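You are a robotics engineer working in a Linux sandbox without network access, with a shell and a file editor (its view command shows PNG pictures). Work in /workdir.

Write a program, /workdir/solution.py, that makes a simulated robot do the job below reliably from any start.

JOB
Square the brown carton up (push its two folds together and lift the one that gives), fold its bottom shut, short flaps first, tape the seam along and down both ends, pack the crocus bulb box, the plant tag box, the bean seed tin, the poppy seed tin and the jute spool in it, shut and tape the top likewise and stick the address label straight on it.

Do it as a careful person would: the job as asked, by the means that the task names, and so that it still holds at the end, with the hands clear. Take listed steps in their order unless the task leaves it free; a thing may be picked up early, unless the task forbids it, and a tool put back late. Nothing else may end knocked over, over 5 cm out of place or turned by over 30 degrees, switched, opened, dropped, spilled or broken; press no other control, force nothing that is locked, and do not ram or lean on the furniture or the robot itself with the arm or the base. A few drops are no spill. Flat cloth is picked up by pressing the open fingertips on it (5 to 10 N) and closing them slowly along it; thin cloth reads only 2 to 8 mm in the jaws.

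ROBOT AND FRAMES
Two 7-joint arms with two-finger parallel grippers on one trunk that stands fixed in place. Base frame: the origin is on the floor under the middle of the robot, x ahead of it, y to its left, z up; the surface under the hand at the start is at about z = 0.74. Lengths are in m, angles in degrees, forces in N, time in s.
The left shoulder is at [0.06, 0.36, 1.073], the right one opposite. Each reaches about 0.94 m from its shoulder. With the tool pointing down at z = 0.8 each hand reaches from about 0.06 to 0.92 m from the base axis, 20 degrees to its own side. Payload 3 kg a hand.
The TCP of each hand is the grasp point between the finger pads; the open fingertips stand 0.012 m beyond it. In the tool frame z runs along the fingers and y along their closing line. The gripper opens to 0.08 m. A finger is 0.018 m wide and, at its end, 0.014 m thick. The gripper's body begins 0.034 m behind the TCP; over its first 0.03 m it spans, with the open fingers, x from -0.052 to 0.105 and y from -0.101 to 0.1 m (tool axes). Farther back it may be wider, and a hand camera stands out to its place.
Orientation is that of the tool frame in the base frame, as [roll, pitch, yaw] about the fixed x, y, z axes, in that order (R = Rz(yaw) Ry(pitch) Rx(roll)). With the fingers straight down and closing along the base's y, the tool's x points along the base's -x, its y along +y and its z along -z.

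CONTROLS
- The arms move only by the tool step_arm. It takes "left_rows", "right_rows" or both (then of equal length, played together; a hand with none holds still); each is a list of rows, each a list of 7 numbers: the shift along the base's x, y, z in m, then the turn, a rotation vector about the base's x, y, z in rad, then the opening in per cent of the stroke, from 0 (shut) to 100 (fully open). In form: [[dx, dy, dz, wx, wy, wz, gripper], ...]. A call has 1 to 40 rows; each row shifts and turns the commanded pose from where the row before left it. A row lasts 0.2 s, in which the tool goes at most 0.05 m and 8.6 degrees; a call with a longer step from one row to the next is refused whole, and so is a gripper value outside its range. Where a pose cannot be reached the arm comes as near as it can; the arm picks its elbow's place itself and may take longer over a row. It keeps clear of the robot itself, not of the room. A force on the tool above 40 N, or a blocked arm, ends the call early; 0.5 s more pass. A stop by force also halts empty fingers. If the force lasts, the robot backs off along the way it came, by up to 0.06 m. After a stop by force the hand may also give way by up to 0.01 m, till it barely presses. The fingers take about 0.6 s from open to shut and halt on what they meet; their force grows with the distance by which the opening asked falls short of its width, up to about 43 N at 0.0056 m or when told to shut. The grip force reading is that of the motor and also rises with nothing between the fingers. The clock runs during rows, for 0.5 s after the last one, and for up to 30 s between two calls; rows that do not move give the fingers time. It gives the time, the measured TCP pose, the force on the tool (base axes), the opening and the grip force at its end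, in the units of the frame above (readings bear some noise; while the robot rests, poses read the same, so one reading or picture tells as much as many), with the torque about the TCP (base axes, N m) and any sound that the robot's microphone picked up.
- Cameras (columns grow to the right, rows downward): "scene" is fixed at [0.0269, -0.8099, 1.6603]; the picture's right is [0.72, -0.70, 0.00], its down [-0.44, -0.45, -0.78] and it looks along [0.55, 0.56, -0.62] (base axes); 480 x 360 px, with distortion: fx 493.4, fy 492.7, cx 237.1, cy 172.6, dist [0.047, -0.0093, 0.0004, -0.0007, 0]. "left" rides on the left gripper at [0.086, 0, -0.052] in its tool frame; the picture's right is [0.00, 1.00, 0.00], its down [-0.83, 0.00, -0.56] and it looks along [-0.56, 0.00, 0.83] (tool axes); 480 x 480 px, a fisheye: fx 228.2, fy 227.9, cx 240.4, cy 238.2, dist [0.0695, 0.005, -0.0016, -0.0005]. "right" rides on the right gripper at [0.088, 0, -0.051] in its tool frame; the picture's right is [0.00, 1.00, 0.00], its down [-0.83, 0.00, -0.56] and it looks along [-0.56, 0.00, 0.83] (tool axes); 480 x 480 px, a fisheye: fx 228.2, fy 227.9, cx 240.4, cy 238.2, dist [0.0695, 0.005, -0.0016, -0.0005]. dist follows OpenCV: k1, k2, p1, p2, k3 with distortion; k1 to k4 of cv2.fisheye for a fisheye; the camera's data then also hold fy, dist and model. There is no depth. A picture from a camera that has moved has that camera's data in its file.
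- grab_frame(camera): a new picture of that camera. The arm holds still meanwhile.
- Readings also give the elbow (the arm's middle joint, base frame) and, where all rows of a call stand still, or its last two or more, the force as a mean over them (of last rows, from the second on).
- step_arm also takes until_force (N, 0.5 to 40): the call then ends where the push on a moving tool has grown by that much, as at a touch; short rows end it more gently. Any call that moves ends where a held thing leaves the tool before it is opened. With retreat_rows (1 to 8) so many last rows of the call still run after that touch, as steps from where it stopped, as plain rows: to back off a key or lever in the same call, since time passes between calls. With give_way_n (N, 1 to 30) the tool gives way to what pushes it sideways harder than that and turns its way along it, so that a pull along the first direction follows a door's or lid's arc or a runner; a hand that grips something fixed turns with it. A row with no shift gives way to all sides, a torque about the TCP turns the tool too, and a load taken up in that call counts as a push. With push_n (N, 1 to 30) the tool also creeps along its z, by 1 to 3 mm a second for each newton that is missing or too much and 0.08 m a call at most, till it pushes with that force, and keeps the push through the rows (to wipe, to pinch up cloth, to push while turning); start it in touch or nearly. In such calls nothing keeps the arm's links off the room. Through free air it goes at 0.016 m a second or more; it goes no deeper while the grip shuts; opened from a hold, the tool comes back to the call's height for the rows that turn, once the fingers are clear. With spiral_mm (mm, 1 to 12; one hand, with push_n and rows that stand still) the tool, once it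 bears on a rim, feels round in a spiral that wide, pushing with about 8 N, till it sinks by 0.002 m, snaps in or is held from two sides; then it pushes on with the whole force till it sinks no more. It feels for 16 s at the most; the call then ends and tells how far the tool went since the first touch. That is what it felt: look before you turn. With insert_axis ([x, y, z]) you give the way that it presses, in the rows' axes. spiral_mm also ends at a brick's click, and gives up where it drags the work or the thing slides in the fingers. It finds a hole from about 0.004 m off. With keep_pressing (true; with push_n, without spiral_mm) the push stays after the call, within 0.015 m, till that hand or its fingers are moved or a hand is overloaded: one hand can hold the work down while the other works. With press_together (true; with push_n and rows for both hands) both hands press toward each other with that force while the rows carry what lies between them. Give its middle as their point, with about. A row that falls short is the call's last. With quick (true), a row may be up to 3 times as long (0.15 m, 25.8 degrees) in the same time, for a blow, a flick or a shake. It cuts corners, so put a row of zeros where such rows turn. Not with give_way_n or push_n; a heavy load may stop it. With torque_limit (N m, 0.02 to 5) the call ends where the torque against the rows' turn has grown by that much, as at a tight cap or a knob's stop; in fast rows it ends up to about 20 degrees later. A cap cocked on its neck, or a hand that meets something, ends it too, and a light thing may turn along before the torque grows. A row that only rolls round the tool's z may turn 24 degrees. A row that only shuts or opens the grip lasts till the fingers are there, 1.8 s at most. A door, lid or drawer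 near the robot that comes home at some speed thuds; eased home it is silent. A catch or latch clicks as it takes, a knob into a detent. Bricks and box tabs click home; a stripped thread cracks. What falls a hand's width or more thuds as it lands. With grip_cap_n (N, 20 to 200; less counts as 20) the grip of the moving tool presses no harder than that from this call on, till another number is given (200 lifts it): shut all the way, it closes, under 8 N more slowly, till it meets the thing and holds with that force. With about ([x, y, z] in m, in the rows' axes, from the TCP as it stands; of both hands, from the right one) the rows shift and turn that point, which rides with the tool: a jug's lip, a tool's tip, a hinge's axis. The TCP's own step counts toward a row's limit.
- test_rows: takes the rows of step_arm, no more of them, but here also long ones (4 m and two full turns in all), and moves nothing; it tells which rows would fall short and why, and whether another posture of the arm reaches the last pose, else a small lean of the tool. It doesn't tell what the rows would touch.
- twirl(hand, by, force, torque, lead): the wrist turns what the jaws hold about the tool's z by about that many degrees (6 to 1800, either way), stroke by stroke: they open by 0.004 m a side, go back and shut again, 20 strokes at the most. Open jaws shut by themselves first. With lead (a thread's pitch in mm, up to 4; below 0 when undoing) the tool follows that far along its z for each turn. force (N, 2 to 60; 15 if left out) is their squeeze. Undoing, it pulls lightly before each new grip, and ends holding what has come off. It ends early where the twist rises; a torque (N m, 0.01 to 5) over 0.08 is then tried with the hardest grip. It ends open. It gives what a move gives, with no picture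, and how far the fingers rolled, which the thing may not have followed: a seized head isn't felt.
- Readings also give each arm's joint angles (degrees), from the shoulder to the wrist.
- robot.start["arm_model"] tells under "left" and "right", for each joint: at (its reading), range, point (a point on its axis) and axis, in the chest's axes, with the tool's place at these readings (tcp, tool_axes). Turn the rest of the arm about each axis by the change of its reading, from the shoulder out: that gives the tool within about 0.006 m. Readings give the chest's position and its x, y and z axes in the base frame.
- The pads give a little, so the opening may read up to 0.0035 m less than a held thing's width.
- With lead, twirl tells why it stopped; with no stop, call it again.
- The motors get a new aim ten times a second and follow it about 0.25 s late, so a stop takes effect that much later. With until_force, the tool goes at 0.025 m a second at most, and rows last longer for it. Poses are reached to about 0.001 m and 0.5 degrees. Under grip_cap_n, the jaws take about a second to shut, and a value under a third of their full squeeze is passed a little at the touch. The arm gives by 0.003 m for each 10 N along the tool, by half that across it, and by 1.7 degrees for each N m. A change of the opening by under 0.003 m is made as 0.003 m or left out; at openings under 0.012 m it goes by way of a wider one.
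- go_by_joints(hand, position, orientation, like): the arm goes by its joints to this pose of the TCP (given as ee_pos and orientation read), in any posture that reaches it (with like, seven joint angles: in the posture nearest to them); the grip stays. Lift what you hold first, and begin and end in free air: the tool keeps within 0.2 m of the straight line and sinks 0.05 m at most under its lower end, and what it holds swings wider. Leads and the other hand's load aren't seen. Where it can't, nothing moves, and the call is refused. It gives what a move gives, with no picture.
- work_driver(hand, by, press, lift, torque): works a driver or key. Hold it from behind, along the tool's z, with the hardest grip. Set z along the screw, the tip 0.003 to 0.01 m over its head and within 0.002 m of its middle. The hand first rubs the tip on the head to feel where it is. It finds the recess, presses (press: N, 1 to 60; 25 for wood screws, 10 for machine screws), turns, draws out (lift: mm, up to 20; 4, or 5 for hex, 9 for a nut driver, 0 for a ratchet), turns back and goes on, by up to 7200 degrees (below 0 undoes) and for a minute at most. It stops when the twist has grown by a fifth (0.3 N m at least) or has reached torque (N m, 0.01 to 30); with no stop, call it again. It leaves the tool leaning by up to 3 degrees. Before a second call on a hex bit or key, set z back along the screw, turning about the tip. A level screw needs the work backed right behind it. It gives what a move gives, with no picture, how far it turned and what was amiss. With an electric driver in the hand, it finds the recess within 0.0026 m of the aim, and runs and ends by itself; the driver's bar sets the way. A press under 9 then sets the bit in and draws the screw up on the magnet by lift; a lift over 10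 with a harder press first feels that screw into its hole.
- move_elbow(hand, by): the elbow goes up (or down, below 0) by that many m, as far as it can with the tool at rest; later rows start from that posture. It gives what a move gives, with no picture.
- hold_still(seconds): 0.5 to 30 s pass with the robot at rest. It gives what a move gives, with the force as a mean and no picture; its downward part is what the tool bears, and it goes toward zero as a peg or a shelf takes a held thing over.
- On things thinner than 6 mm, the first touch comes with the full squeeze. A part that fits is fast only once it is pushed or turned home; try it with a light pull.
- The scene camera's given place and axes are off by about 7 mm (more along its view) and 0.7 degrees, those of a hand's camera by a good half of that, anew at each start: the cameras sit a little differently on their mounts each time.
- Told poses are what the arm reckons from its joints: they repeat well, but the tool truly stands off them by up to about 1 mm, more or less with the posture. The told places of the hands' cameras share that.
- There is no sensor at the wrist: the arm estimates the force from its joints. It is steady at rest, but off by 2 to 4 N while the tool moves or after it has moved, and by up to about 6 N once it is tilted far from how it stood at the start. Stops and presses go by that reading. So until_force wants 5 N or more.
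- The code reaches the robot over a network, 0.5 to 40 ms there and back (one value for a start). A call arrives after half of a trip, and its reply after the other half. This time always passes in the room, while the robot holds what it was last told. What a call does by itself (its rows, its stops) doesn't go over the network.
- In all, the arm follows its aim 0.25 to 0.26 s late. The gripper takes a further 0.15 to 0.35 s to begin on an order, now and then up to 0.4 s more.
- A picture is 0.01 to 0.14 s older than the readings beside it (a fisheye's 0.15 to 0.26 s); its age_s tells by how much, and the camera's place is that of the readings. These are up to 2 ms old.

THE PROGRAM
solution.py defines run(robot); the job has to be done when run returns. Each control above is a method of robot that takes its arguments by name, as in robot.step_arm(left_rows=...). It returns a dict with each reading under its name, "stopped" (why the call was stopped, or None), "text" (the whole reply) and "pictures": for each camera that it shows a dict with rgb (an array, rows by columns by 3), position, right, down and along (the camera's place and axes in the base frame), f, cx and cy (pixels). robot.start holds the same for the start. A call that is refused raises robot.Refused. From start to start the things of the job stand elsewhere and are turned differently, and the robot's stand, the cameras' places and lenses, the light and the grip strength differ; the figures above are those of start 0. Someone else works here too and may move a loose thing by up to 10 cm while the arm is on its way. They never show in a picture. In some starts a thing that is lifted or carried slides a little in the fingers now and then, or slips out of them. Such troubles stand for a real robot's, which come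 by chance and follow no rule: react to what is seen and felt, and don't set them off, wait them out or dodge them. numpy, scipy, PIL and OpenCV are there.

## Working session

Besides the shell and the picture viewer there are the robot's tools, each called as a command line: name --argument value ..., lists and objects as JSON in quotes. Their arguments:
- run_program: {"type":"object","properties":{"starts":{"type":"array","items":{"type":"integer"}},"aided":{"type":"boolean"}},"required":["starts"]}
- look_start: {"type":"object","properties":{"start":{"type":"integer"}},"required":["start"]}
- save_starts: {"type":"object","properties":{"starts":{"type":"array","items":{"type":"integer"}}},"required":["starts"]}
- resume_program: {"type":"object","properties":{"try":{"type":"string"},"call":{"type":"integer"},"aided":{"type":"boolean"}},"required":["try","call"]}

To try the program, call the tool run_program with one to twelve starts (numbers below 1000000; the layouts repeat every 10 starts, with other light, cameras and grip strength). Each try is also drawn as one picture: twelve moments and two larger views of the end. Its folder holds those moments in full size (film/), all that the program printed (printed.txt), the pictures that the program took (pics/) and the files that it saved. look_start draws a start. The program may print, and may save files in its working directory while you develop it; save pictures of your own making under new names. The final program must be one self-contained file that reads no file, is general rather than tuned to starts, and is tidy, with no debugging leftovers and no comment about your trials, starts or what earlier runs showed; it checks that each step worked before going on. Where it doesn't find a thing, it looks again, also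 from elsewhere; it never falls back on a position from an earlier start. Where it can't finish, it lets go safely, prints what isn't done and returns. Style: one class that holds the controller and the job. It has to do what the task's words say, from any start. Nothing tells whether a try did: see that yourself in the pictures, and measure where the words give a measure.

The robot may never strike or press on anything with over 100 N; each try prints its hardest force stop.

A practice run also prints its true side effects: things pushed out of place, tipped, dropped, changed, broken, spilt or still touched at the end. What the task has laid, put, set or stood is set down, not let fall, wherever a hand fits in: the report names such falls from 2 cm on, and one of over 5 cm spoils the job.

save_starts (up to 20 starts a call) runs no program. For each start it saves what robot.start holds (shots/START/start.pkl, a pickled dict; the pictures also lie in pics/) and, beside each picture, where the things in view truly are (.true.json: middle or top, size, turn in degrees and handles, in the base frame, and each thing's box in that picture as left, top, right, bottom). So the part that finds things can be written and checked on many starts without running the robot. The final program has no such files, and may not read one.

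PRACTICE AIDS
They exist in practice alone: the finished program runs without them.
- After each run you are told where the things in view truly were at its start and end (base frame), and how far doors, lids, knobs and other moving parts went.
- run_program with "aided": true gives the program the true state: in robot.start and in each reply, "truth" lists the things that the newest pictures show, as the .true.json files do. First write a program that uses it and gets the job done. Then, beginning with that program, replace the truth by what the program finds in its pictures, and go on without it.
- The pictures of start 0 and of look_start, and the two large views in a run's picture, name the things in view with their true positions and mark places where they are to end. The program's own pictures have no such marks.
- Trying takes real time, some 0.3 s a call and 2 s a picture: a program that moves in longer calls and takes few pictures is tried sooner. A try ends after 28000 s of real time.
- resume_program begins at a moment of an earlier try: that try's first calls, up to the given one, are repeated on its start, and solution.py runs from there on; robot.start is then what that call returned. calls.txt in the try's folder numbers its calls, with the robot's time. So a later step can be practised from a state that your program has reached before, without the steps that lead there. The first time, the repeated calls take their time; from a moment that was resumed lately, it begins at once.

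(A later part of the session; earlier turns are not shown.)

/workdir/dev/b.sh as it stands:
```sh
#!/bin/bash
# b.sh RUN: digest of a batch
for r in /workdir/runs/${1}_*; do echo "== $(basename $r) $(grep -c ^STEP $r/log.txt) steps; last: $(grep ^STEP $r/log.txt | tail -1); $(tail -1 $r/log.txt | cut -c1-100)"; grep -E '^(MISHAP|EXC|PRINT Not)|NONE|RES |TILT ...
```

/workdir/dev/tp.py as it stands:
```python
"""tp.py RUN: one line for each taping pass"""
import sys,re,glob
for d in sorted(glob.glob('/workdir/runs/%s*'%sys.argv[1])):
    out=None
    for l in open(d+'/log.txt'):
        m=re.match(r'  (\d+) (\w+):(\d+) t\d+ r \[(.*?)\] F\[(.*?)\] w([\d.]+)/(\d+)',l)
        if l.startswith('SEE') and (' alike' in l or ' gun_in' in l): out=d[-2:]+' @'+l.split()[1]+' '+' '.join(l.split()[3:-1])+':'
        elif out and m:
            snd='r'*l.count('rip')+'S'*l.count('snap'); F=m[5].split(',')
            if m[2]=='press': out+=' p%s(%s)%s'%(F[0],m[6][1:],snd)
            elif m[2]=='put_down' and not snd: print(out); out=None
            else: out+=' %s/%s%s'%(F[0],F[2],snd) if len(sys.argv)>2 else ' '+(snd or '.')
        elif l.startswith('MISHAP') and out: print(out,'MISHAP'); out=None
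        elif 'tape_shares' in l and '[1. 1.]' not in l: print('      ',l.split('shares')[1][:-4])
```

run_program --starts '[40,41,42,43,44,45,46,47,48,49]' --aided true

```text
start 40: the program ran to its end; ended at 1011 s after 472 calls; force stops 0; side effects: none; picture: runs/090_start40/film.png
truly, at the start (base frame, m): brown carton middle [0.654, -0.068, 0.742], turned -94.0 degrees; crocus bulb box middle [0.714, 0.325, 0.76], turned -13.0 degrees; brown carton inside top [0.61, -0.065, 0.818], turned -94.0 degrees; plant tag box middle [0.835, 0.181, 0.752], turned -32.0 degrees; bean seed tin middle [0.621, 0.165, 0.756], turned -88.0 degrees; poppy seed tin middle [0.894, 0.074, 0.754], turned -84.0 degrees; jute spool middle [0.742, 0.123, 0.76], turned 45.0 degrees; address label middle [0.91, -0.312, 0.815], turned -73.0 degrees; brown carton back bottom flap middle [0.554, -0.211, 0.751], turned to 0.0 degrees (shut 90.0, open 0.0); brown carton back wall middle [0.643, -0.218, 0.751], turned to 178.0 degrees (shut 90.0, open 0.0); brown carton back top flap middle [0.731, -0.224, 0.751], turned to 0.0 degrees (shut 90.0, open 0.0); brown carton front bottom flap middle [0.565, -0.062, 0.742], turned to 0.0 degrees (shut 90.0, open 0.0); brown carton left bottom flap middle [0.572, -0.027, 0.748], turned to 0.0 degrees (shut 90.0, open 0.0); brown carton left wall middle [0.657, -0.033, 0.748], turned to 2.0 degrees (shut 90.0, open 0.0); brown carton front top flap middle [0.743, -0.075, 0.742], turned to 0.0 degrees (shut 90.0, open 0.0); brown carton left top flap middle [0.741, -0.04, 0.748], turned to 0.0 degrees (shut 90.0, open 0.0)
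truly, at the end (base frame, m): brown carton middle [0.624, -0.216, 0.792], turned 165.0 degrees; address label middle [0.642, -0.14, 0.845], turned -106.0 degrees; brown carton front top flap middle [0.634, -0.179, 0.843], turned to 90.3 degrees (shut 90.0, open 0.0); brown carton back top flap middle [0.651, -0.104, 0.843], turned to 90.3 degrees (shut 90.0, open 0.0); brown carton left top flap middle [0.713, -0.162, 0.839], turned to 90.0 degrees (shut 90.0, open 0.0); brown carton right top flap middle [0.572, -0.121, 0.839], turned to 90.0 degrees (shut 90.0, open 0.0); brown carton back wall middle [0.661, -0.067, 0.792], turned to 91.3 degrees (shut 90.0, open 0.0); brown carton right wall middle [0.535, -0.112, 0.792], turned to 88.7 degrees (shut 90.0, open 0.0); brown carton left wall middle [0.75, -0.171, 0.792], turned to 88.7 degrees (shut 90.0, open 0.0); green tape gun middle [0.732, -0.525, 0.769], turned 24.0 degrees; label feeder middle [0.935, -0.305, 0.777], turned -73.0 degrees
truly, parts that move: brown carton back bottom flap turns from 90 (shut) to 0 (open) degrees: 0 at the start, -61.9 to 90.4 on the way, 90 at the end; brown carton back wall turns from 90 (shut) to 0 (open) degrees: 178 at the start, 46.9 to 178 on the way, 91.3 at the end; brown carton back top flap turns from 90 (shut) to 0 (open) degrees: 0 at the start, -73.1 to 90.3 on the way, 90.3 at the end; brown carton front bottom flap turns from 90 (shut) to 0 (open) degrees: 0 at the start, -61.7 to 90.4 on the way, 90 at the end; brown carton left bottom flap turns from 90 (shut) to 0 (open) degrees: 0 at the start, 0 to 150.9 on the way, 89.7 at the end; brown carton left wall turns from 90 (shut) to 0 (open) degrees: 2 at the start, 2 to 133.1 on the way, 88.7 at the end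; brown carton front top flap turns from 90 (shut) to 0 (open) degrees: 0 at the start, -74.7 to 90.3 on the way, 90.3 at the end; brown carton left top flap turns from 90 (shut) to 0 (open) degrees: 0 at the start, 0 to 146.1 on the way, 90 at the end
tape seam: a move ended early (stopped in row 5 (right hand): the held thing left the tool; the commanded pose is now the measured one)

start 41: the program ran to its end; ended at 964 s after 437 calls; force stops 0; side effects: none; picture: runs/090_start41/film.png
truly, at the start (base frame, m): brown carton middle [0.661, -0.138, 0.742], turned -93.0 degrees; crocus bulb box middle [0.569, 0.177, 0.76], turned 48.0 degrees; brown carton inside top [0.616, -0.136, 0.818], turned -93.0 degrees; plant tag box middle [0.695, 0.247, 0.752], turned 155.0 degrees; bean seed tin middle [0.57, 0.3, 0.756], turned 150.0 degrees; poppy seed tin middle [0.88, -0.035, 0.754], turned 147.0 degrees; jute spool middle [0.861, 0.175, 0.76], turned 18.0 degrees; address label middle [0.94, -0.28, 0.815], turned -90.0 degrees; brown carton back wall middle [0.653, -0.288, 0.751], turned to 178.0 degrees (shut 90.0, open 0.0); brown carton back bottom flap middle [0.564, -0.284, 0.751], turned to 0.0 degrees (shut 90.0, open 0.0); brown carton right wall middle [0.651, -0.323, 0.744], turned to 2.0 degrees (shut 90.0, open 0.0); brown carton right bottom flap middle [0.567, -0.319, 0.744], turned to -0.0 degrees (shut 90.0, open 0.0); brown carton back top flap middle [0.742, -0.292, 0.751], turned to 0.0 degrees (shut 90.0, open 0.0); brown carton front bottom flap middle [0.572, -0.134, 0.742], turned to 0.0 degrees (shut 90.0, open 0.0); brown carton right top flap middle [0.736, -0.327, 0.744], turned to -0.0 degrees (shut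 90.0, open 0.0); brown carton left wall middle [0.662, -0.103, 0.748], turned to 2.0 degrees (shut 90.0, open 0.0)
truly, at the end (base frame, m): brown carton middle [0.635, -0.144, 0.792], turned 164.0 degrees; address label middle [0.653, -0.07, 0.845], turned -107.0 degrees; brown carton back top flap middle [0.664, -0.033, 0.843], turned to 90.3 degrees (shut 90.0, open 0.0); brown carton front top flap middle [0.645, -0.108, 0.843], turned to 90.3 degrees (shut 90.0, open 0.0); brown carton right top flap middle [0.584, -0.049, 0.839], turned to 90.0 degrees (shut 90.0, open 0.0); brown carton left top flap middle [0.725, -0.091, 0.839], turned to 90.0 degrees (shut 90.0, open 0.0); brown carton back wall middle [0.675, 0.004, 0.792], turned to 91.0 degrees (shut 90.0, open 0.0); brown carton right wall middle [0.547, -0.039, 0.792], turned to 89.0 degrees (shut 90.0, open 0.0); brown carton left wall middle [0.762, -0.101, 0.792], turned to 89.0 degrees (shut 90.0, open 0.0); green tape gun middle [0.736, -0.482, 0.769], turned 5.0 degrees; label feeder middle [0.966, -0.28, 0.777], turned -90.0 degrees
truly, parts that move: brown carton back wall turns from 90 (shut) to 0 (open) degrees: 178 at the start, 47.2 to 178 on the way, 91 at the end; brown carton back bottom flap turns from 90 (shut) to 0 (open) degrees: 0 at the start, -61.8 to 90.5 on the way, 90 at the end; brown carton right wall turns from 90 (shut) to 0 (open) degrees: 2 at the start, 2 to 132.8 on the way, 89 at the end; brown carton right bottom flap turns from 90 (shut) to 0 (open) degrees: -0 at the start, -0 to 153.6 on the way, 89.7 at the end; brown carton back top flap turns from 90 (shut) to 0 (open) degrees: 0 at the start, -74.6 to 90.3 on the way, 90.3 at the end; brown carton front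 bottom flap turns from 90 (shut) to 0 (open) degrees: 0 at the start, -61.9 to 90.5 on the way, 90 at the end; brown carton right top flap turns from 90 (shut) to 0 (open) degrees: -0 at the start, -0 to 140.8 on the way, 90 at the end; brown carton left wall turns from 90 (shut) to 0 (open) degrees: 2 at the start, 2 to 132.8 on the way, 89 at the end

start 42: the program ran to its end; ended at 952 s after 444 calls; force stops 0; side effects: none; picture: runs/090_start42/film.png
truly, at the start (base frame, m): brown carton middle [0.645, -0.111, 0.742], turned -72.0 degrees; crocus bulb box middle [0.615, 0.17, 0.76], turned 87.0 degrees; brown carton inside top [0.603, -0.124, 0.818], turned -72.0 degrees; plant tag box middle [0.596, 0.262, 0.752], turned -13.0 degrees; bean seed tin middle [0.651, 0.075, 0.756], turned -45.0 degrees; poppy seed tin middle [0.698, 0.336, 0.754], turned -123.0 degrees; jute spool middle [0.859, -0.169, 0.76], turned -98.0 degrees; address label middle [0.876, -0.299, 0.815], turned -107.0 degrees; brown carton front bottom flap middle [0.561, -0.138, 0.742], turned to 0.0 degrees (shut 90.0, open 0.0); brown carton left bottom flap middle [0.554, -0.103, 0.748], turned to 0.0 degrees (shut 90.0, open 0.0); brown carton back bottom flap middle [0.607, -0.281, 0.751], turned to 0.0 degrees (shut 90.0, open 0.0); brown carton left wall middle [0.634, -0.077, 0.748], turned to 2.0 degrees (shut 90.0, open 0.0); brown carton back wall middle [0.691, -0.253, 0.751], turned to 178.0 degrees (shut 90.0, open 0.0); brown carton left top flap middle [0.715, -0.051, 0.748], turned to 0.0 degrees (shut 90.0, open 0.0); brown carton front top flap middle [0.73, -0.083, 0.742], turned to 0.0 degrees (shut 90.0, open 0.0); brown carton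 back top flap middle [0.776, -0.226, 0.751], turned to 0.0 degrees (shut 90.0, open 0.0)
truly, at the end (base frame, m): brown carton middle [0.633, -0.14, 0.792], turned 165.0 degrees; address label middle [0.65, -0.064, 0.845], turned -106.0 degrees; brown carton back top flap middle [0.661, -0.028, 0.843], turned to 90.3 degrees (shut 90.0, open 0.0); brown carton front top flap middle [0.643, -0.103, 0.843], turned to 90.2 degrees (shut 90.0, open 0.0); brown carton right top flap middle [0.581, -0.045, 0.839], turned to 90.0 degrees (shut 90.0, open 0.0); brown carton left top flap middle [0.723, -0.086, 0.839], turned to 90.0 degrees (shut 90.0, open 0.0); brown carton back wall middle [0.671, 0.009, 0.792], turned to 91.1 degrees (shut 90.0, open 0.0); brown carton right wall middle [0.544, -0.036, 0.792], turned to 88.9 degrees (shut 90.0, open 0.0); brown carton left wall middle [0.76, -0.095, 0.792], turned to 88.9 degrees (shut 90.0, open 0.0); label feeder middle [0.901, -0.306, 0.777], turned -107.0 degrees; carton leaflet middle [0.997, 0.108, 0.873], turned -76.0 degrees; green tape gun middle [0.734, -0.506, 0.769], turned 21.0 degrees
truly, parts that move: brown carton front bottom flap turns from 90 (shut) to 0 (open) degrees: 0 at the start, -61.4 to 90.4 on the way, 90 at the end; brown carton left bottom flap turns from 90 (shut) to 0 (open) degrees: 0 at the start, 0 to 149.6 on the way, 89.7 at the end; brown carton back bottom flap turns from 90 (shut) to 0 (open) degrees: 0 at the start, -61.8 to 90.4 on the way, 90 at the end; brown carton left wall turns from 90 (shut) to 0 (open) degrees: 2 at the start, 2 to 132.5 on the way, 88.9 at the end; brown carton back wall turns from 90 (shut) to 0 (open) degrees: 178 at the start, 47.5 to 178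 on the way, 91.1 at the end; brown carton left top flap turns from 90 (shut) to 0 (open) degrees: 0 at the start, 0 to 146.2 on the way, 90 at the end; brown carton front top flap turns from 90 (shut) to 0 (open) degrees: 0 at the start, -76.5 to 90.3 on the way, 90.2 at the end; brown carton back top flap turns from 90 (shut) to 0 (open) degrees: 0 at the start, -72.1 to 90.3 on the way, 90.3 at the end

start 43: the program ran to its end; ended at 991 s after 458 calls; force stops 0; side effects: none; picture: runs/090_start43/film.png
truly, at the start (base frame, m): crocus bulb box middle [0.592, 0.159, 0.76], turned -44.0 degrees; brown carton inside top [0.656, -0.053, 0.818], turned -112.0 degrees; plant tag box middle [0.734, 0.127, 0.752], turned 37.0 degrees; bean seed tin middle [0.632, 0.267, 0.756], turned -31.0 degrees; poppy seed tin middle [0.78, 0.295, 0.754], turned -22.0 degrees; jute spool middle [0.895, -0.13, 0.76], turned 25.0 degrees; address label middle [0.931, -0.277, 0.815], turned -93.0 degrees; brown carton back wall middle [0.64, -0.208, 0.751], turned to 178.0 degrees (shut 90.0, open 0.0); brown carton right wall middle [0.627, -0.241, 0.744], turned to 2.0 degrees (shut 90.0, open 0.0); brown carton back bottom flap middle [0.558, -0.175, 0.751], turned to 0.0 degrees (shut 90.0, open 0.0); brown carton right bottom flap middle [0.548, -0.209, 0.744], turned to -0.0 degrees (shut 90.0, open 0.0); brown carton back top flap middle [0.723, -0.242, 0.751], turned to 0.0 degrees (shut 90.0, open 0.0); brown carton right top flap middle [0.706, -0.273, 0.744], turned to -0.0 degrees (shut 90.0, open 0.0); brown carton left bottom flap middle [0.632, -0.005, 0.748], turned to 0.0 degrees (shut 90.0, open 0.0); brown carton front bottom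 flap middle [0.615, -0.036, 0.742], turned to 0.0 degrees (shut 90.0, open 0.0); brown carton left wall middle [0.71, -0.037, 0.748], turned to 2.0 degrees (shut 90.0, open 0.0)
truly, at the end (base frame, m): brown carton middle [0.634, -0.14, 0.792], turned 165.0 degrees; address label middle [0.65, -0.065, 0.845], turned -107.0 degrees; brown carton back top flap middle [0.663, -0.028, 0.843], turned to 90.3 degrees (shut 90.0, open 0.0); brown carton front top flap middle [0.644, -0.103, 0.843], turned to 90.3 degrees (shut 90.0, open 0.0); brown carton right top flap middle [0.582, -0.045, 0.839], turned to 90.0 degrees (shut 90.0, open 0.0); brown carton left top flap middle [0.724, -0.085, 0.839], turned to 90.0 degrees (shut 90.0, open 0.0); brown carton back wall middle [0.673, 0.009, 0.792], turned to 90.6 degrees (shut 90.0, open 0.0); brown carton right wall middle [0.546, -0.035, 0.792], turned to 89.4 degrees (shut 90.0, open 0.0); brown carton left wall middle [0.761, -0.095, 0.792], turned to 89.4 degrees (shut 90.0, open 0.0); green tape gun middle [0.737, -0.469, 0.769], turned -1.0 degrees; label feeder middle [0.957, -0.278, 0.777], turned -93.0 degrees; carton leaflet middle [1.046, 0.154, 0.873], turned -71.0 degrees
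truly, parts that move: brown carton back wall turns from 90 (shut) to 0 (open) degrees: 178 at the start, 46.1 to 178 on the way, 90.6 at the end; brown carton right wall turns from 90 (shut) to 0 (open) degrees: 2 at the start, 2 to 133.9 on the way, 89.4 at the end; brown carton back bottom flap turns from 90 (shut) to 0 (open) degrees: 0 at the start, -61.6 to 90.4 on the way, 90 at the end; brown carton right bottom flap turns from 90 (shut) to 0 (open) degrees: -0 at the start, -0.1 to 145.7 on the way, 89.8 at the end; brown carton back top flap turns from 90 (shut) to 0 (open) degrees: 0 at the start, -72 to 90.3 on the way, 90.3 at the end; brown carton right top flap turns from 90 (shut) to 0 (open) degrees: -0 at the start, -0 to 140.9 on the way, 90 at the end; brown carton left bottom flap turns from 90 (shut) to 0 (open) degrees: 0 at the start, 0 to 150.7 on the way, 89.7 at the end; brown carton front bottom flap turns from 90 (shut) to 0 (open) degrees: 0 at the start, -61.9 to 90.4 on the way, 90 at the end
pack one: a move ended early (stopped in row 20 (left hand): the held thing left the tool; the commanded pose is now the measured one)

start 44: the program ran to its end; ended at 966 s after 442 calls; force stops 0; side effects: none; picture: runs/090_start44/film.png
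truly, at the start (base frame, m): brown carton middle [0.744, -0.136, 0.742], turned -94.0 degrees; crocus bulb box middle [0.707, 0.041, 0.76], turned 19.0 degrees; brown carton inside top [0.699, -0.133, 0.818], turned -94.0 degrees; plant tag box middle [0.678, 0.152, 0.752], turned -76.0 degrees; bean seed tin middle [0.766, 0.197, 0.756], turned -2.0 degrees; poppy seed tin middle [0.799, 0.102, 0.754], turned 127.0 degrees; jute spool middle [0.936, -0.211, 0.76], turned -64.0 degrees; address label middle [0.919, -0.362, 0.815], turned -93.0 degrees; brown carton back bottom flap middle [0.645, -0.28, 0.751], turned to 0.0 degrees (shut 90.0, open 0.0); brown carton right bottom flap middle [0.647, -0.315, 0.744], turned to -0.0 degrees (shut 90.0, open 0.0); brown carton back wall middle [0.734, -0.286, 0.751], turned to 178.0 degrees (shut 90.0, open 0.0); brown carton right wall middle [0.731, -0.321, 0.744], turned to 2.0 degrees (shut 90.0, open 0.0); brown carton front bottom flap middle [0.655, -0.13, 0.742], turned to 0.0 degrees (shut 90.0, open 0.0); brown carton left bottom flap middle [0.661, -0.096, 0.748], turned to 0.0 degrees (shut 90.0, open 0.0); brown carton right top flap middle [0.816, -0.327, 0.744], turned to -0.0 degrees (shut 90.0, open 0.0); brown carton left wall middle [0.746, -0.101, 0.748], turned to 2.0 degrees (shut 90.0, open 0.0)
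truly, at the end (base frame, m): brown carton middle [0.621, -0.216, 0.792], turned 164.0 degrees; address label middle [0.64, -0.139, 0.845], turned -107.0 degrees; brown carton back top flap middle [0.65, -0.104, 0.843], turned to 90.3 degrees (shut 90.0, open 0.0); brown carton front top flap middle [0.632, -0.179, 0.843], turned to 90.3 degrees (shut 90.0, open 0.0); brown carton right top flap middle [0.57, -0.121, 0.839], turned to 90.0 degrees (shut 90.0, open 0.0); brown carton left top flap middle [0.712, -0.162, 0.839], turned to 90.0 degrees (shut 90.0, open 0.0); brown carton back wall middle [0.66, -0.067, 0.792], turned to 91.0 degrees (shut 90.0, open 0.0); brown carton right wall middle [0.533, -0.111, 0.792], turned to 89.0 degrees (shut 90.0, open 0.0); brown carton left wall middle [0.749, -0.172, 0.792], turned to 89.0 degrees (shut 90.0, open 0.0); green tape gun middle [0.749, -0.544, 0.769], turned 13.0 degrees; label feeder middle [0.945, -0.363, 0.777], turned -93.0 degrees
truly, parts that move: brown carton back bottom flap turns from 90 (shut) to 0 (open) degrees: 0 at the start, -61.9 to 90.4 on the way, 90 at the end; brown carton right bottom flap turns from 90 (shut) to 0 (open) degrees: -0 at the start, -0 to 146.2 on the way, 89.7 at the end; brown carton back wall turns from 90 (shut) to 0 (open) degrees: 178 at the start, 47.3 to 178 on the way, 91 at the end; brown carton right wall turns from 90 (shut) to 0 (open) degrees: 2 at the start, 2 to 132.7 on the way, 89 at the end; brown carton front bottom flap turns from 90 (shut) to 0 (open) degrees: 0 at the start, -61.7 to 90.4 on the way, 90 at the end; brown carton left bottom flap turns from 90 (shut) to 0 (open) degrees: 0 at the start, 0 to 149.9 on the way, 89.7 at the end; brown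 carton right top flap turns from 90 (shut) to 0 (open) degrees: -0 at the start, -0 to 140.9 on the way, 90 at the end; brown carton left wall turns from 90 (shut) to 0 (open) degrees: 2 at the start, 2 to 132.7 on the way, 89 at the end

start 45: the program ran to its end; ended at 989 s after 448 calls; force stops 0; side effects: none; picture: runs/090_start45/film.png
truly, at the start (base frame, m): brown carton middle [0.635, -0.119, 0.742], turned -66.0 degrees; crocus bulb box middle [0.643, 0.08, 0.76], turned -179.0 degrees; brown carton inside top [0.594, -0.138, 0.818], turned -66.0 degrees; plant tag box middle [0.828, -0.049, 0.752], turned -72.0 degrees; bean seed tin middle [0.626, 0.33, 0.756], turned -91.0 degrees; poppy seed tin middle [0.715, 0.177, 0.754], turned 58.0 degrees; jute spool middle [0.775, 0.098, 0.76], turned -141.0 degrees; address label middle [0.947, -0.299, 0.815], turned -102.0 degrees; brown carton back bottom flap middle [0.615, -0.292, 0.751], turned to 0.0 degrees (shut 90.0, open 0.0); brown carton back wall middle [0.696, -0.257, 0.751], turned to 178.0 degrees (shut 90.0, open 0.0); brown carton front bottom flap middle [0.554, -0.155, 0.742], turned to 0.0 degrees (shut 90.0, open 0.0); brown carton back top flap middle [0.777, -0.221, 0.751], turned to 0.0 degrees (shut 90.0, open 0.0); brown carton left bottom flap middle [0.543, -0.122, 0.748], turned to 0.0 degrees (shut 90.0, open 0.0); brown carton left wall middle [0.621, -0.087, 0.748], turned to 2.0 degrees (shut 90.0, open 0.0); brown carton left top flap middle [0.699, -0.053, 0.748], turned to 0.0 degrees (shut 90.0, open 0.0); green tape gun middle [0.833, -0.498, 0.769], turned -15.0 degrees
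truly, at the end (base frame, m): brown carton middle [0.636, -0.161, 0.792], turned 165.0 degrees; address label middle [0.654, -0.085, 0.845], turned -106.0 degrees; brown carton back top flap middle [0.664, -0.049, 0.843], turned to 90.3 degrees (shut 90.0, open 0.0); brown carton front top flap middle [0.646, -0.125, 0.843], turned to 90.2 degrees (shut 90.0, open 0.0); brown carton right top flap middle [0.584, -0.067, 0.839], turned to 90.0 degrees (shut 90.0, open 0.0); brown carton left top flap middle [0.726, -0.107, 0.839], turned to 90.0 degrees (shut 90.0, open 0.0); brown carton back wall middle [0.674, -0.013, 0.792], turned to 91.0 degrees (shut 90.0, open 0.0); brown carton right wall middle [0.547, -0.057, 0.792], turned to 89.0 degrees (shut 90.0, open 0.0); brown carton left wall middle [0.763, -0.117, 0.792], turned to 89.0 degrees (shut 90.0, open 0.0); label feeder middle [0.972, -0.304, 0.777], turned -102.0 degrees; green tape gun middle [0.835, -0.498, 0.769], turned -15.0 degrees
truly, parts that move: brown carton back bottom flap turns from 90 (shut) to 0 (open) degrees: 0 at the start, -61.7 to 90.4 on the way, 90 at the end; brown carton back wall turns from 90 (shut) to 0 (open) degrees: 178 at the start, 46.7 to 178 on the way, 91 at the end; brown carton front bottom flap turns from 90 (shut) to 0 (open) degrees: 0 at the start, -61.6 to 90.5 on the way, 90 at the end; brown carton back top flap turns from 90 (shut) to 0 (open) degrees: 0 at the start, -75.8 to 90.3 on the way, 90.3 at the end; brown carton left bottom flap turns from 90 (shut) to 0 (open) degrees: 0 at the start, 0 to 153.8 on the way, 89.7 at the end; brown carton left wall turns from 90 (shut) to 0 (open) degrees: 2 at the start, 2 to 133.3 on the way, 89 at the end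; brown carton left top flap turns from 90 (shut) to 0 (open) degrees: 0 at the start, 0 to 146.1 on the way, 90 at the end; brown carton front top flap turns from 90 (shut) to 0 (open) degrees: 0 at the start, -76.7 to 90.3 on the way, 90.2 at the end

start 46: the program ran to its end; ended at 961 s after 434 calls; force stops 0; side effects: none; picture: runs/090_start46/film.png
truly, at the start (base frame, m): brown carton middle [0.626, -0.173, 0.742], turned -84.0 degrees; crocus bulb box middle [0.869, -0.008, 0.76], turned -49.0 degrees; brown carton inside top [0.582, -0.178, 0.818], turned -84.0 degrees; plant tag box middle [0.745, 0.189, 0.752], turned 18.0 degrees; bean seed tin middle [0.597, 0.163, 0.756], turned 68.0 degrees; poppy seed tin middle [0.841, 0.138, 0.754], turned 164.0 degrees; jute spool middle [0.836, -0.171, 0.76], turned 46.0 degrees; address label middle [0.922, -0.396, 0.815], turned -90.0 degrees; brown carton back bottom flap middle [0.554, -0.332, 0.751], turned to 0.0 degrees (shut 90.0, open 0.0); brown carton right bottom flap middle [0.562, -0.366, 0.744], turned to -0.0 degrees (shut 90.0, open 0.0); brown carton front bottom flap middle [0.538, -0.183, 0.742], turned to 0.0 degrees (shut 90.0, open 0.0); brown carton back wall middle [0.642, -0.322, 0.751], turned to 178.0 degrees (shut 90.0, open 0.0); brown carton left bottom flap middle [0.538, -0.147, 0.748], turned to 0.0 degrees (shut 90.0, open 0.0); brown carton right wall middle [0.646, -0.357, 0.744], turned to 2.0 degrees (shut 90.0, open 0.0); brown carton left wall middle [0.622, -0.138, 0.748], turned to 2.0 degrees (shut 90.0, open 0.0); brown carton back top flap middle [0.731, -0.312, 0.751], turned to 0.0 degrees (shut 90.0, open 0.0)
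truly, at the end (base frame, m): brown carton middle [0.622, -0.216, 0.792], turned 164.0 degrees; address label middle [0.64, -0.139, 0.845], turned -106.0 degrees; brown carton back top flap middle [0.651, -0.104, 0.843], turned to 90.3 degrees (shut 90.0, open 0.0); brown carton front top flap middle [0.632, -0.179, 0.843], turned to 90.2 degrees (shut 90.0, open 0.0); brown carton right top flap middle [0.571, -0.121, 0.839], turned to 90.0 degrees (shut 90.0, open 0.0); brown carton left top flap middle [0.713, -0.162, 0.839], turned to 90.0 degrees (shut 90.0, open 0.0); brown carton back wall middle [0.661, -0.067, 0.792], turned to 90.9 degrees (shut 90.0, open 0.0); brown carton right wall middle [0.534, -0.111, 0.792], turned to 89.1 degrees (shut 90.0, open 0.0); brown carton left wall middle [0.75, -0.171, 0.792], turned to 89.1 degrees (shut 90.0, open 0.0); label feeder middle [0.948, -0.396, 0.777], turned -90.0 degrees; green tape gun middle [0.734, -0.614, 0.769], turned -8.0 degrees
truly, parts that move: brown carton back bottom flap turns from 90 (shut) to 0 (open) degrees: 0 at the start, -62 to 90.4 on the way, 90 at the end; brown carton right bottom flap turns from 90 (shut) to 0 (open) degrees: -0 at the start, -0 to 145.4 on the way, 89.7 at the end; brown carton front bottom flap turns from 90 (shut) to 0 (open) degrees: 0 at the start, -61.7 to 90.4 on the way, 90 at the end; brown carton back wall turns from 90 (shut) to 0 (open) degrees: 178 at the start, 46.5 to 178 on the way, 90.9 at the end; brown carton left bottom flap turns from 90 (shut) to 0 (open) degrees: 0 at the start, 0 to 151.7 on the way, 89.7 at the end; brown carton right wall turns from 90 (shut) to 0 (open) degrees: 2 at the start, 2 to 133.5 on the way, 89.1 at the end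; brown carton left wall turns from 90 (shut) to 0 (open) degrees: 2 at the start, 2 to 133.5 on the way, 89.1 at the end; brown carton back top flap turns from 90 (shut) to 0 (open) degrees: 0 at the start, -75.7 to 90.3 on the way, 90.3 at the end

start 47: the program ran to its end; ended at 929 s after 430 calls; force stops 0; side effects: none; picture: runs/090_start47/film.png
truly, at the start (base frame, m): brown carton middle [0.621, -0.095, 0.742], turned -82.0 degrees; crocus bulb box middle [0.828, 0.226, 0.76], turned -88.0 degrees; brown carton inside top [0.577, -0.101, 0.818], turned -82.0 degrees; plant tag box middle [0.606, 0.366, 0.752], turned 104.0 degrees; bean seed tin middle [0.665, 0.198, 0.756], turned -24.0 degrees; poppy seed tin middle [0.735, 0.117, 0.754], turned -90.0 degrees; jute spool middle [0.892, -0.155, 0.76], turned 35.0 degrees; address label middle [0.935, -0.281, 0.815], turned -84.0 degrees; brown carton back wall middle [0.642, -0.243, 0.751], turned to 178.0 degrees (shut 90.0, open 0.0); brown carton back top flap middle [0.73, -0.231, 0.751], turned to 0.0 degrees (shut 90.0, open 0.0); brown carton back bottom flap middle [0.554, -0.256, 0.751], turned to 0.0 degrees (shut 90.0, open 0.0); brown carton front top flap middle [0.709, -0.083, 0.742], turned to 0.0 degrees (shut 90.0, open 0.0); brown carton left wall middle [0.616, -0.06, 0.748], turned to 2.0 degrees (shut 90.0, open 0.0); brown carton front bottom flap middle [0.533, -0.107, 0.742], turned to 0.0 degrees (shut 90.0, open 0.0); brown carton left top flap middle [0.7, -0.049, 0.748], turned to 0.0 degrees (shut 90.0, open 0.0); brown carton left bottom flap middle [0.532, -0.072, 0.748], turned to 0.0 degrees (shut 90.0, open 0.0)
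truly, at the end (base frame, m): brown carton middle [0.633, -0.141, 0.792], turned 164.0 degrees; address label middle [0.65, -0.064, 0.845], turned -107.0 degrees; brown carton back top flap middle [0.662, -0.029, 0.843], turned to 90.3 degrees (shut 90.0, open 0.0); brown carton front top flap middle [0.643, -0.104, 0.843], turned to 90.2 degrees (shut 90.0, open 0.0); brown carton right top flap middle [0.582, -0.046, 0.839], turned to 90.0 degrees (shut 90.0, open 0.0); brown carton left top flap middle [0.723, -0.087, 0.839], turned to 90.0 degrees (shut 90.0, open 0.0); brown carton back wall middle [0.672, 0.008, 0.792], turned to 90.9 degrees (shut 90.0, open 0.0); brown carton right wall middle [0.545, -0.036, 0.792], turned to 89.1 degrees (shut 90.0, open 0.0); brown carton left wall middle [0.76, -0.097, 0.792], turned to 89.1 degrees (shut 90.0, open 0.0); label feeder middle [0.961, -0.278, 0.777], turned -84.0 degrees; carton leaflet middle [1.002, 0.156, 0.873], turned -91.0 degrees; green tape gun middle [0.755, -0.499, 0.769], turned 7.0 degrees
truly, parts that move: brown carton back wall turns from 90 (shut) to 0 (open) degrees: 178 at the start, 46.9 to 178 on the way, 90.9 at the end; brown carton back top flap turns from 90 (shut) to 0 (open) degrees: 0 at the start, -74.5 to 90.3 on the way, 90.3 at the end; brown carton back bottom flap turns from 90 (shut) to 0 (open) degrees: 0 at the start, -61.9 to 90.5 on the way, 90 at the end; brown carton front top flap turns from 90 (shut) to 0 (open) degrees: 0 at the start, -73.5 to 90.3 on the way, 90.2 at the end; brown carton left wall turns from 90 (shut) to 0 (open) degrees: 2 at the start, 2 to 133.1 on the way, 89.1 at the end; brown carton front bottom flap turns from 90 (shut) to 0 (open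) degrees: 0 at the start, -61.5 to 90.5 on the way, 90 at the end; brown carton left top flap turns from 90 (shut) to 0 (open) degrees: 0 at the start, 0 to 146.1 on the way, 90 at the end; brown carton left bottom flap turns from 90 (shut) to 0 (open) degrees: 0 at the start, 0 to 151.5 on the way, 89.7 at the end

start 48: the program ran to its end; ended at 1048 s after 481 calls; force stops 0; side effects: none; picture: runs/090_start48/film.png
truly, at the start (base frame, m): brown carton middle [0.744, -0.077, 0.742], turned -83.0 degrees; crocus bulb box middle [0.64, 0.165, 0.76], turned 43.0 degrees; brown carton inside top [0.699, -0.083, 0.818], turned -83.0 degrees; plant tag box middle [0.777, 0.121, 0.752], turned -81.0 degrees; bean seed tin middle [0.897, 0.138, 0.756], turned 4.0 degrees; poppy seed tin middle [0.793, 0.271, 0.754], turned -57.0 degrees; jute spool middle [0.58, 0.055, 0.76], turned 91.0 degrees; address label middle [0.955, -0.297, 0.815], turned -117.0 degrees; brown carton back bottom flap middle [0.674, -0.237, 0.751], turned to 0.0 degrees (shut 90.0, open 0.0); brown carton right bottom flap middle [0.682, -0.271, 0.744], turned to -0.0 degrees (shut 90.0, open 0.0); brown carton front bottom flap middle [0.655, -0.088, 0.742], turned to 0.0 degrees (shut 90.0, open 0.0); brown carton back wall middle [0.762, -0.226, 0.751], turned to 178.0 degrees (shut 90.0, open 0.0); brown carton right wall middle [0.766, -0.261, 0.744], turned to 2.0 degrees (shut 90.0, open 0.0); brown carton left bottom flap middle [0.655, -0.053, 0.748], turned to 0.0 degrees (shut 90.0, open 0.0); brown carton left wall middle [0.739, -0.043, 0.748], turned to 2.0 degrees (shut 90.0, open 0.0); brown carton back top flap middle [0.85, -0.215, 0.751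], turned to 0.0 degrees (shut 90.0, open 0.0)
truly, at the end (base frame, m): brown carton middle [0.658, -0.113, 0.792], turned 163.0 degrees; address label middle [0.678, -0.037, 0.845], turned -109.0 degrees; brown carton front top flap middle [0.669, -0.076, 0.843], turned to 90.2 degrees (shut 90.0, open 0.0); brown carton back top flap middle [0.689, -0.002, 0.843], turned to 90.3 degrees (shut 90.0, open 0.0); brown carton right top flap middle [0.609, -0.017, 0.839], turned to 90.0 degrees (shut 90.0, open 0.0); brown carton left top flap middle [0.75, -0.06, 0.839], turned to 90.0 degrees (shut 90.0, open 0.0); brown carton back wall middle [0.7, 0.035, 0.792], turned to 90.8 degrees (shut 90.0, open 0.0); brown carton right wall middle [0.572, -0.007, 0.792], turned to 89.2 degrees (shut 90.0, open 0.0); brown carton left wall middle [0.786, -0.071, 0.792], turned to 89.2 degrees (shut 90.0, open 0.0); label feeder middle [0.978, -0.308, 0.777], turned -116.0 degrees
truly, parts that move: brown carton back bottom flap turns from 90 (shut) to 0 (open) degrees: 0 at the start, -61.4 to 90.5 on the way, 90 at the end; brown carton right bottom flap turns from 90 (shut) to 0 (open) degrees: -0 at the start, -0 to 145.7 on the way, 89.8 at the end; brown carton front bottom flap turns from 90 (shut) to 0 (open) degrees: 0 at the start, -61.8 to 90.3 on the way, 90 at the end; brown carton back wall turns from 90 (shut) to 0 (open) degrees: 178 at the start, 46.9 to 178 on the way, 90.8 at the end; brown carton right wall turns from 90 (shut) to 0 (open) degrees: 2 at the start, 2 to 133.1 on the way, 89.2 at the end; brown carton left bottom flap turns from 90 (shut) to 0 (open) degrees: 0 at the start, 0 to 151.7 on the way, 89.7 at the end; brown carton left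 wall turns from 90 (shut) to 0 (open) degrees: 2 at the start, 2 to 133.1 on the way, 89.2 at the end; brown carton back top flap turns from 90 (shut) to 0 (open) degrees: 0 at the start, -71.8 to 90.3 on the way, 90.3 at the end
pack one: a move ended early (stopped in row 1 (left hand): the held thing left the tool; the commanded pose is now the measured one)

start 49: the program ran to its end; ended at 1035 s after 488 calls; force stops 0; side effects: none; picture: runs/090_start49/film.png
truly, at the start (base frame, m): brown carton middle [0.728, 0.07, 0.742], turned -106.0 degrees; crocus bulb box middle [0.93, 0.217, 0.76], turned 172.0 degrees; brown carton inside top [0.685, 0.082, 0.818], turned -106.0 degrees; plant tag box middle [0.613, 0.383, 0.752], turned 63.0 degrees; bean seed tin middle [0.562, 0.209, 0.756], turned 5.0 degrees; poppy seed tin middle [0.842, 0.354, 0.754], turned -168.0 degrees; jute spool middle [0.721, 0.302, 0.76], turned -94.0 degrees; address label middle [0.903, -0.228, 0.815], turned -92.0 degrees; brown carton back bottom flap middle [0.603, -0.05, 0.751], turned to 0.0 degrees (shut 90.0, open 0.0); brown carton back wall middle [0.688, -0.074, 0.751], turned to 178.0 degrees (shut 90.0, open 0.0); brown carton back top flap middle [0.774, -0.098, 0.751], turned to 0.0 degrees (shut 90.0, open 0.0); brown carton front bottom flap middle [0.643, 0.094, 0.742], turned to 0.0 degrees (shut 90.0, open 0.0); brown carton left bottom flap middle [0.656, 0.127, 0.748], turned to 0.0 degrees (shut 90.0, open 0.0); brown carton left wall middle [0.738, 0.104, 0.748], turned to 2.0 degrees (shut 90.0, open 0.0)
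truly, at the end (base frame, m): brown carton middle [0.639, -0.118, 0.792], turned 164.0 degrees; address label middle [0.657, -0.041, 0.845], turned -107.0 degrees; brown carton back top flap middle [0.668, -0.007, 0.843], turned to 90.3 degrees (shut 90.0, open 0.0); brown carton front top flap middle [0.649, -0.082, 0.843], turned to 90.2 degrees (shut 90.0, open 0.0); brown carton right top flap middle [0.588, -0.024, 0.839], turned to 90.0 degrees (shut 90.0, open 0.0); brown carton left top flap middle [0.73, -0.064, 0.839], turned to 90.0 degrees (shut 90.0, open 0.0); brown carton back wall middle [0.678, 0.03, 0.792], turned to 90.8 degrees (shut 90.0, open 0.0); brown carton right wall middle [0.551, -0.014, 0.792], turned to 89.2 degrees (shut 90.0, open 0.0); brown carton left wall middle [0.766, -0.074, 0.792], turned to 89.2 degrees (shut 90.0, open 0.0); label feeder middle [0.929, -0.228, 0.777], turned -92.0 degrees; green tape gun middle [0.806, -0.407, 0.769], turned 11.0 degrees
truly, parts that move: brown carton back bottom flap turns from 90 (shut) to 0 (open) degrees: 0 at the start, -61.9 to 90.4 on the way, 90.1 at the end; brown carton back wall turns from 90 (shut) to 0 (open) degrees: 178 at the start, 47.5 to 178 on the way, 90.8 at the end; brown carton back top flap turns from 90 (shut) to 0 (open) degrees: 0 at the start, -73.2 to 90.3 on the way, 90.3 at the end; brown carton front bottom flap turns from 90 (shut) to 0 (open) degrees: 0 at the start, -61.6 to 90.5 on the way, 90 at the end; brown carton left bottom flap turns from 90 (shut) to 0 (open) degrees: 0 at the start, 0 to 152.5 on the way, 89.8 at the end; brown carton left wall turns from 90 (shut) to 0 (open) degrees: 2 at the start, 2 to 132.5 on the way, 89.2 at the end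; brown carton left top flap turns from 90 (shut) to 0 (open) degrees: 0 at the start, 0 to 146.1 on the way, 90 at the end; brown carton front top flap turns from 90 (shut) to 0 (open) degrees: 0 at the start, -74.9 to 90.3 on the way, 90.2 at the end
pack one: a move ended early (stopped in row 3 (left hand): the held thing left the tool; the commanded pose is now the measured one)
pack one: a move ended early (stopped in row 1 (left hand): the held thing left the tool; the commanded pose is now the measured one)
```

```bash
cd /workdir && cp -r src /tmp/src_090 && mkdir -p keep && cp -r src keep/src_090 && N=5 W=160 dev/b.sh 090 | grep -v "good .* NONE"; python3 dev/tp.py 090 1 | cut -c1-250 | sed 's/(2\.[0-2])//g'
```

```text
== 090_start40 29 steps; last: STEP press_label call 456; END 472
MISHAP a move ended early (stopped in row 5 (right hand): the held thing left the tool; the comma [('tape_seam', 1428), ('bring_gun', 1361)]
SEE 215 carton (0.648,-0.146,-17) onT sh90 f[0, 0, 0, 0] m0.59 err -0,-3,-1,-2,-1,0,-0,0 RES 0.007 2s
== 090_start41 27 steps; last: STEP press_label call 421; END 437
== 090_start42 28 steps; last: STEP press_label call 428; END 444
== 090_start43 29 steps; last: STEP press_label call 442; END 458
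MISHAP a move ended early (stopped in row 20 (left hand): the held thing left the tool; the comma [('pack_one', 1691), ('move_good', 1958), ('move_good', 1676),
== 090_start44 27 steps; last: STEP press_label call 426; END 442
== 090_start45 28 steps; last: STEP press_label call 432; END 448
== 090_start46 27 steps; last: STEP press_label call 418; END 434
== 090_start47 27 steps; last: STEP press_label call 414; END 430
== 090_start48 30 steps; last: STEP press_label call 465; END 481
MISHAP a move ended early (stopped in row 1 (left hand): the held thing left the tool; the comman [('pack_one', 1691), ('move_good', 1958), ('move_good', 1676),
== 090_start49 31 steps; last: STEP press_label call 472; END 488
MISHAP a move ended early (stopped in row 3 (left hand): the held thing left the tool; the comman [('pack_one', 1691), ('move_good', 1958), ('move_good', 1676),
40 @105 [ 0.856 -0.007]: -1/-4 -2/-1 MISHAP
40 @151 [ 0.283 -0.006]: -2/-2 -1/-1 p4 p5 p5 p5(2.4) p5(2.7) 4/-3rr 2/2r p1(2.4) p0(2.4) 0/12r p-1(2.4) -2/9rr p-2(2.4) -1/7rr -1/-2 p-2 p-2 p-4 p-5r p-8 p-9 -10/0r p-10 -7/-2r -3/0 -3/1 -2/1 -4/1S -
        [0.954 1.   ]
40 @384 [ 1.347 -0.004]: -1/-1 -1/-2 p4r p5 p5(2.4) p4(2.7) 2/-2r -2/4r p-2 -1/9rr p-1 0/8rr p0 -2/5rr -3/-1 p-2 p-2 p-4 p-7r p-8 -8/0r p-8 p-9 -9/-2r -2/-1 -2/-1 -4/0S -2/-3 -3/-2 -2/-2
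        [0.981 1.   ]
41 @123 [ 1.1 -0.007]: -1/-2 1/-3 p7r 5/-3r 2/3r p2 1/7r p-1 2/7rr p2 -2/0rr 0/-3 p-2 p-1 p-2 p-3 p-5 p-6 p-8r -5/0r p-5 p-8 -7/0r -2/-2 -2/-2 -2/-3 -4/-4S 0/-3 0/-4 -1/-2
        [0.933 1.   ]
41 @343 [ 0.832 -0.008]: -1/-2 1/-2 p6r p7 5/-2r 1/2r p-1(2.3) 1/10rr p0 1/10rr p1 0/6rr 1/-1 p-3 p-3 p-4 p-5 p-7r -5/-2r p-5 p-6 p-8 -9/0r -2/-2 -2/-2 -2/-1S 0/-2 -2/-3 0/-4
        [0.948 1.   ]
42 @122 [ 0.718 -0.009]: -2/-3 -2/-3 p4 p5 3/-3rr 2/2r p2(2.3) 0/8rr p-1(2.4) 0/6rr p0(2.4) 2/4rr -1/-2 p-1 p-4 p-4r p-5 p-8 p-8 p-9(2.3) -5/0r p-5(2.4) p-6(2.5) p-6(2.7)r -7/-1 0/-4 0/-5 -1/-4 -1/-4 -2/-5S 0/-
        [0.872 1.   ]
42 @348 [ 1.144 -0.008]: 1/-2 -1/-3 p4r p5(2.3) p5(2.4) p5(2.7) 2/-1r -2/2r p0(2.3) p0(2.3) 1/8r p0(2.8) 1/6rr p1(2.7) 0/2rr -2/-4 p-2 p-4 p-5 p-6r p-8 -7/0r p-7 -6/0r -2/-4 -2/-3 -2/-4 -4/-4S -2/-4 0/-2 2/-4
        [0.916 1.   ]
43 @120 [ 2.292 -0.007]: -1/-2 -1/-2 p6r 6/-4r 1/3r p3 2/6r p2 2/8rr p2 0/6rr -2/0 p0 p0 p-2 p-3 p-5r p-7 p-8 -8/0r p-8 -3/0r -1/-2 0/-2 0/-2S 1/-1 -1/-1 0/-2
        [0.895 1.   ]
43 @360 [ 0.987 -0.008]: 0/-1 0/-2 p6r p6(2.3) p5(2.6) 4/-1r 2/2r p2(2.3) p2(2.3) 1/10r p1(2.4) 2/8rr p1(2.4) 1/8rr -1/1 p-1 p-1 p-2 p-3 p-6r p-6 p-6 p-8 -6/-4r p-6 p-8 -8/-1r -3/-2 -2/-1 -5/-2S 
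        [0.927 1.   ]
44 @134 [ 0.158 -0.006]: -3/-6 -2/-6 p2r p4 p4 4/-4r -1/-3r p0 p0 0/5rr p-2 -2/4rr p-1 -1/2rr -3/-6 p-2 p-3r p-5 p-6 p-8 p-8 p-10 -8/-5r p-9 p-11 -11/-5r -2/-6 -2/-7 -4/-
        [0.872 1.   ]
44 @354 [ 1.331 -0.005]: -2/-6 -2/-6 p3r p4 p5 4/-5r -1/0r p-1 p-1 -1/6rr p-1 -1/5rr p-2 -3/4rr -3/-6 p-2 p-4 p-5 p-6r p-8 p-10 -9/-5r p-9 -8/-4r -3/-6 -3/-5 -5/-5S -2/-6 -3/-6 -3/
        [0.921 1.   ]
45 @120 [ 0.912 -0.008]: 4/-3 4/-4 p11r 10/-3r 5/4r p6 6/6rr p4 6/7rr p6 0/6rr 5/-2 p2 p3 p2 p2 p-1r p-2 p-4 -2/-1r p-2 p-3 -3/-1r 3/-3 3/-4 2/-4 -2/-2S 5/-3 3/-4 4/-3
        [0.89 1.  ]
45 @352 [ 1.969 -0.007]: 3/-3 5/-3 p12r 8/-1rr 6/1 p6 p5 6/6r p5 5/6rr p4 2/-1rr 4/-3 p3 p2 p2 p2 p1 p-1r p-2 p-3 p-5 -3/-1r p-3 -3/-1r 4/-4 4/-3 1/-3S 5/-3 3/-4 5/-3
        [0.954 1.   ]
46 @124 [ 1.181 -0.006]: -2/-3 -2/-3 p3r p5 4/-3r 1/4r p1 0/8r p0 -1/8rr p-1 -1/6rr -2/-1 p-2 p-2 p-4 p-6r p-7 p-8 p-9 -8/-1r p-8 p-10 -9/-1r -1/-3 -1/-2 -3/-1S -2/-2 -1/-4 -1/-4
        [0.917 1.   ]
46 @344 [ 1.613 -0.005]: -1/-2 -1/-2 p3r p4 p6 p5(2.4) p5(2.7) 5/-3r 1/2r p3 p2 1/11r p1 1/8rr p1 0/9rr -1/-3 p-2 p-4 p-5 p-6r p-6 p-9 -8/-2r p-8 -8/-2r 0/-2 -1/-2 -2/-2S 0/-3 -1/-
        [0.957 1.   ]
47 @112 [ 2.618 -0.007]: 3/-3 3/-4 p7r p8(2.4) p8(2.7) 7/-7r 5/-2r p4 p4 p3 4/4rr p3(2.7) 4/3rr p4(2.7) 4/1rr 3/-5 p1 p1 p2 p0 p0r p-3 p-4 -2/-6r p-3 p-5 -4/-4r 0/-8 0/-8 0/-8 -1/-7S 2/
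        [0.931 1.   ]
47 @334 [ 3.53 -0.006]: 3/-7 4/-8 p9r p9(2.4) p8(2.7) 6/-6r 5/-3r p4 p4 3/5rr p3 3/2rr p3 4/1rr 2/-6 p0 p0 p0 p-1 p-3r p-4 p-5 -2/-6r p-2 p-4 -3/-4rrS 2/-7 1/-7 2/-7 0/-6S 3/-6 3/-
        [0.962 1.   ]
48 @120 [13.711 -0.006]: 2/-7 2/-8 p6r p6(2.3) p6(2.7) 4/-8 4/-3r p5(2.3) p5(2.3) p5(2.7) 2/2r p2(3.8) 2/-2rr p2(3.8) 1/-2rrr 2/-8 p-1r p-3(2.3) p-2(2.3) p-3(2.3) p-3(2.7) -2/-7rr p-1(2.7) -2/-7 1/-8 1/-8 2/-6 2/-6 1/-6 -1/-6S 2/-8 2/-7 2/-
        [0.918 1.   ]
48 @381 [ 8.754 -0.009]: 1/-6 1/-7 p5(2.3)r p5(2.3) p6(2.7) 3/-8r 3/-4r p4 p3 2/2r p2(2.3) 2/1rr p2(2.3) p0(2.3) 2/1rr 1/-7 p1(2.3) p1(2.3) p-1(2.3) p-2(2.3) p-3(2.3)r p-3(2.3) p-4(2.3) p-4(2.7) p-4(3.0)r -3/-7r p-1(3.0) -1/-7rS 1/-7 2/-7 2
        [0.936 1.   ]
49 @110 [ 0.828 -0.009]: 2/-5 1/-6 p7r p8 p8(2.4) p8(2.4) p9(2.7) 7/-5r 4/-1r p7 p6 3/6r p2(2.4) 4/6rr p4(2.4) 3/3rr 2/-6 p2 p0 p-2r p-3 p-5 p-6 -5/-5r p-6 -7/-4r 2/-6 1/-6 0/-5 -2/-4S 1/-6 2/-6 
        [0.935 1.   ]
49 @390 [ 0.804 -0.008]: 2/-5 1/-5 p7r p8 p8(2.4) p8(2.4) p9(2.7) 6/-5r 5/-1r p5 p5 4/7r p2(2.4) 2/3rr p2(2.4) 3/4rr 2/-5 p1 p0 p-2 p-2r p-4 p-4 p-6 -6/-4r p-6 -6/-5r 1/-6 1/-6 0/-5S 2/-5 2/
        [0.959 1.   ]
        [0.999 1.   ]
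```

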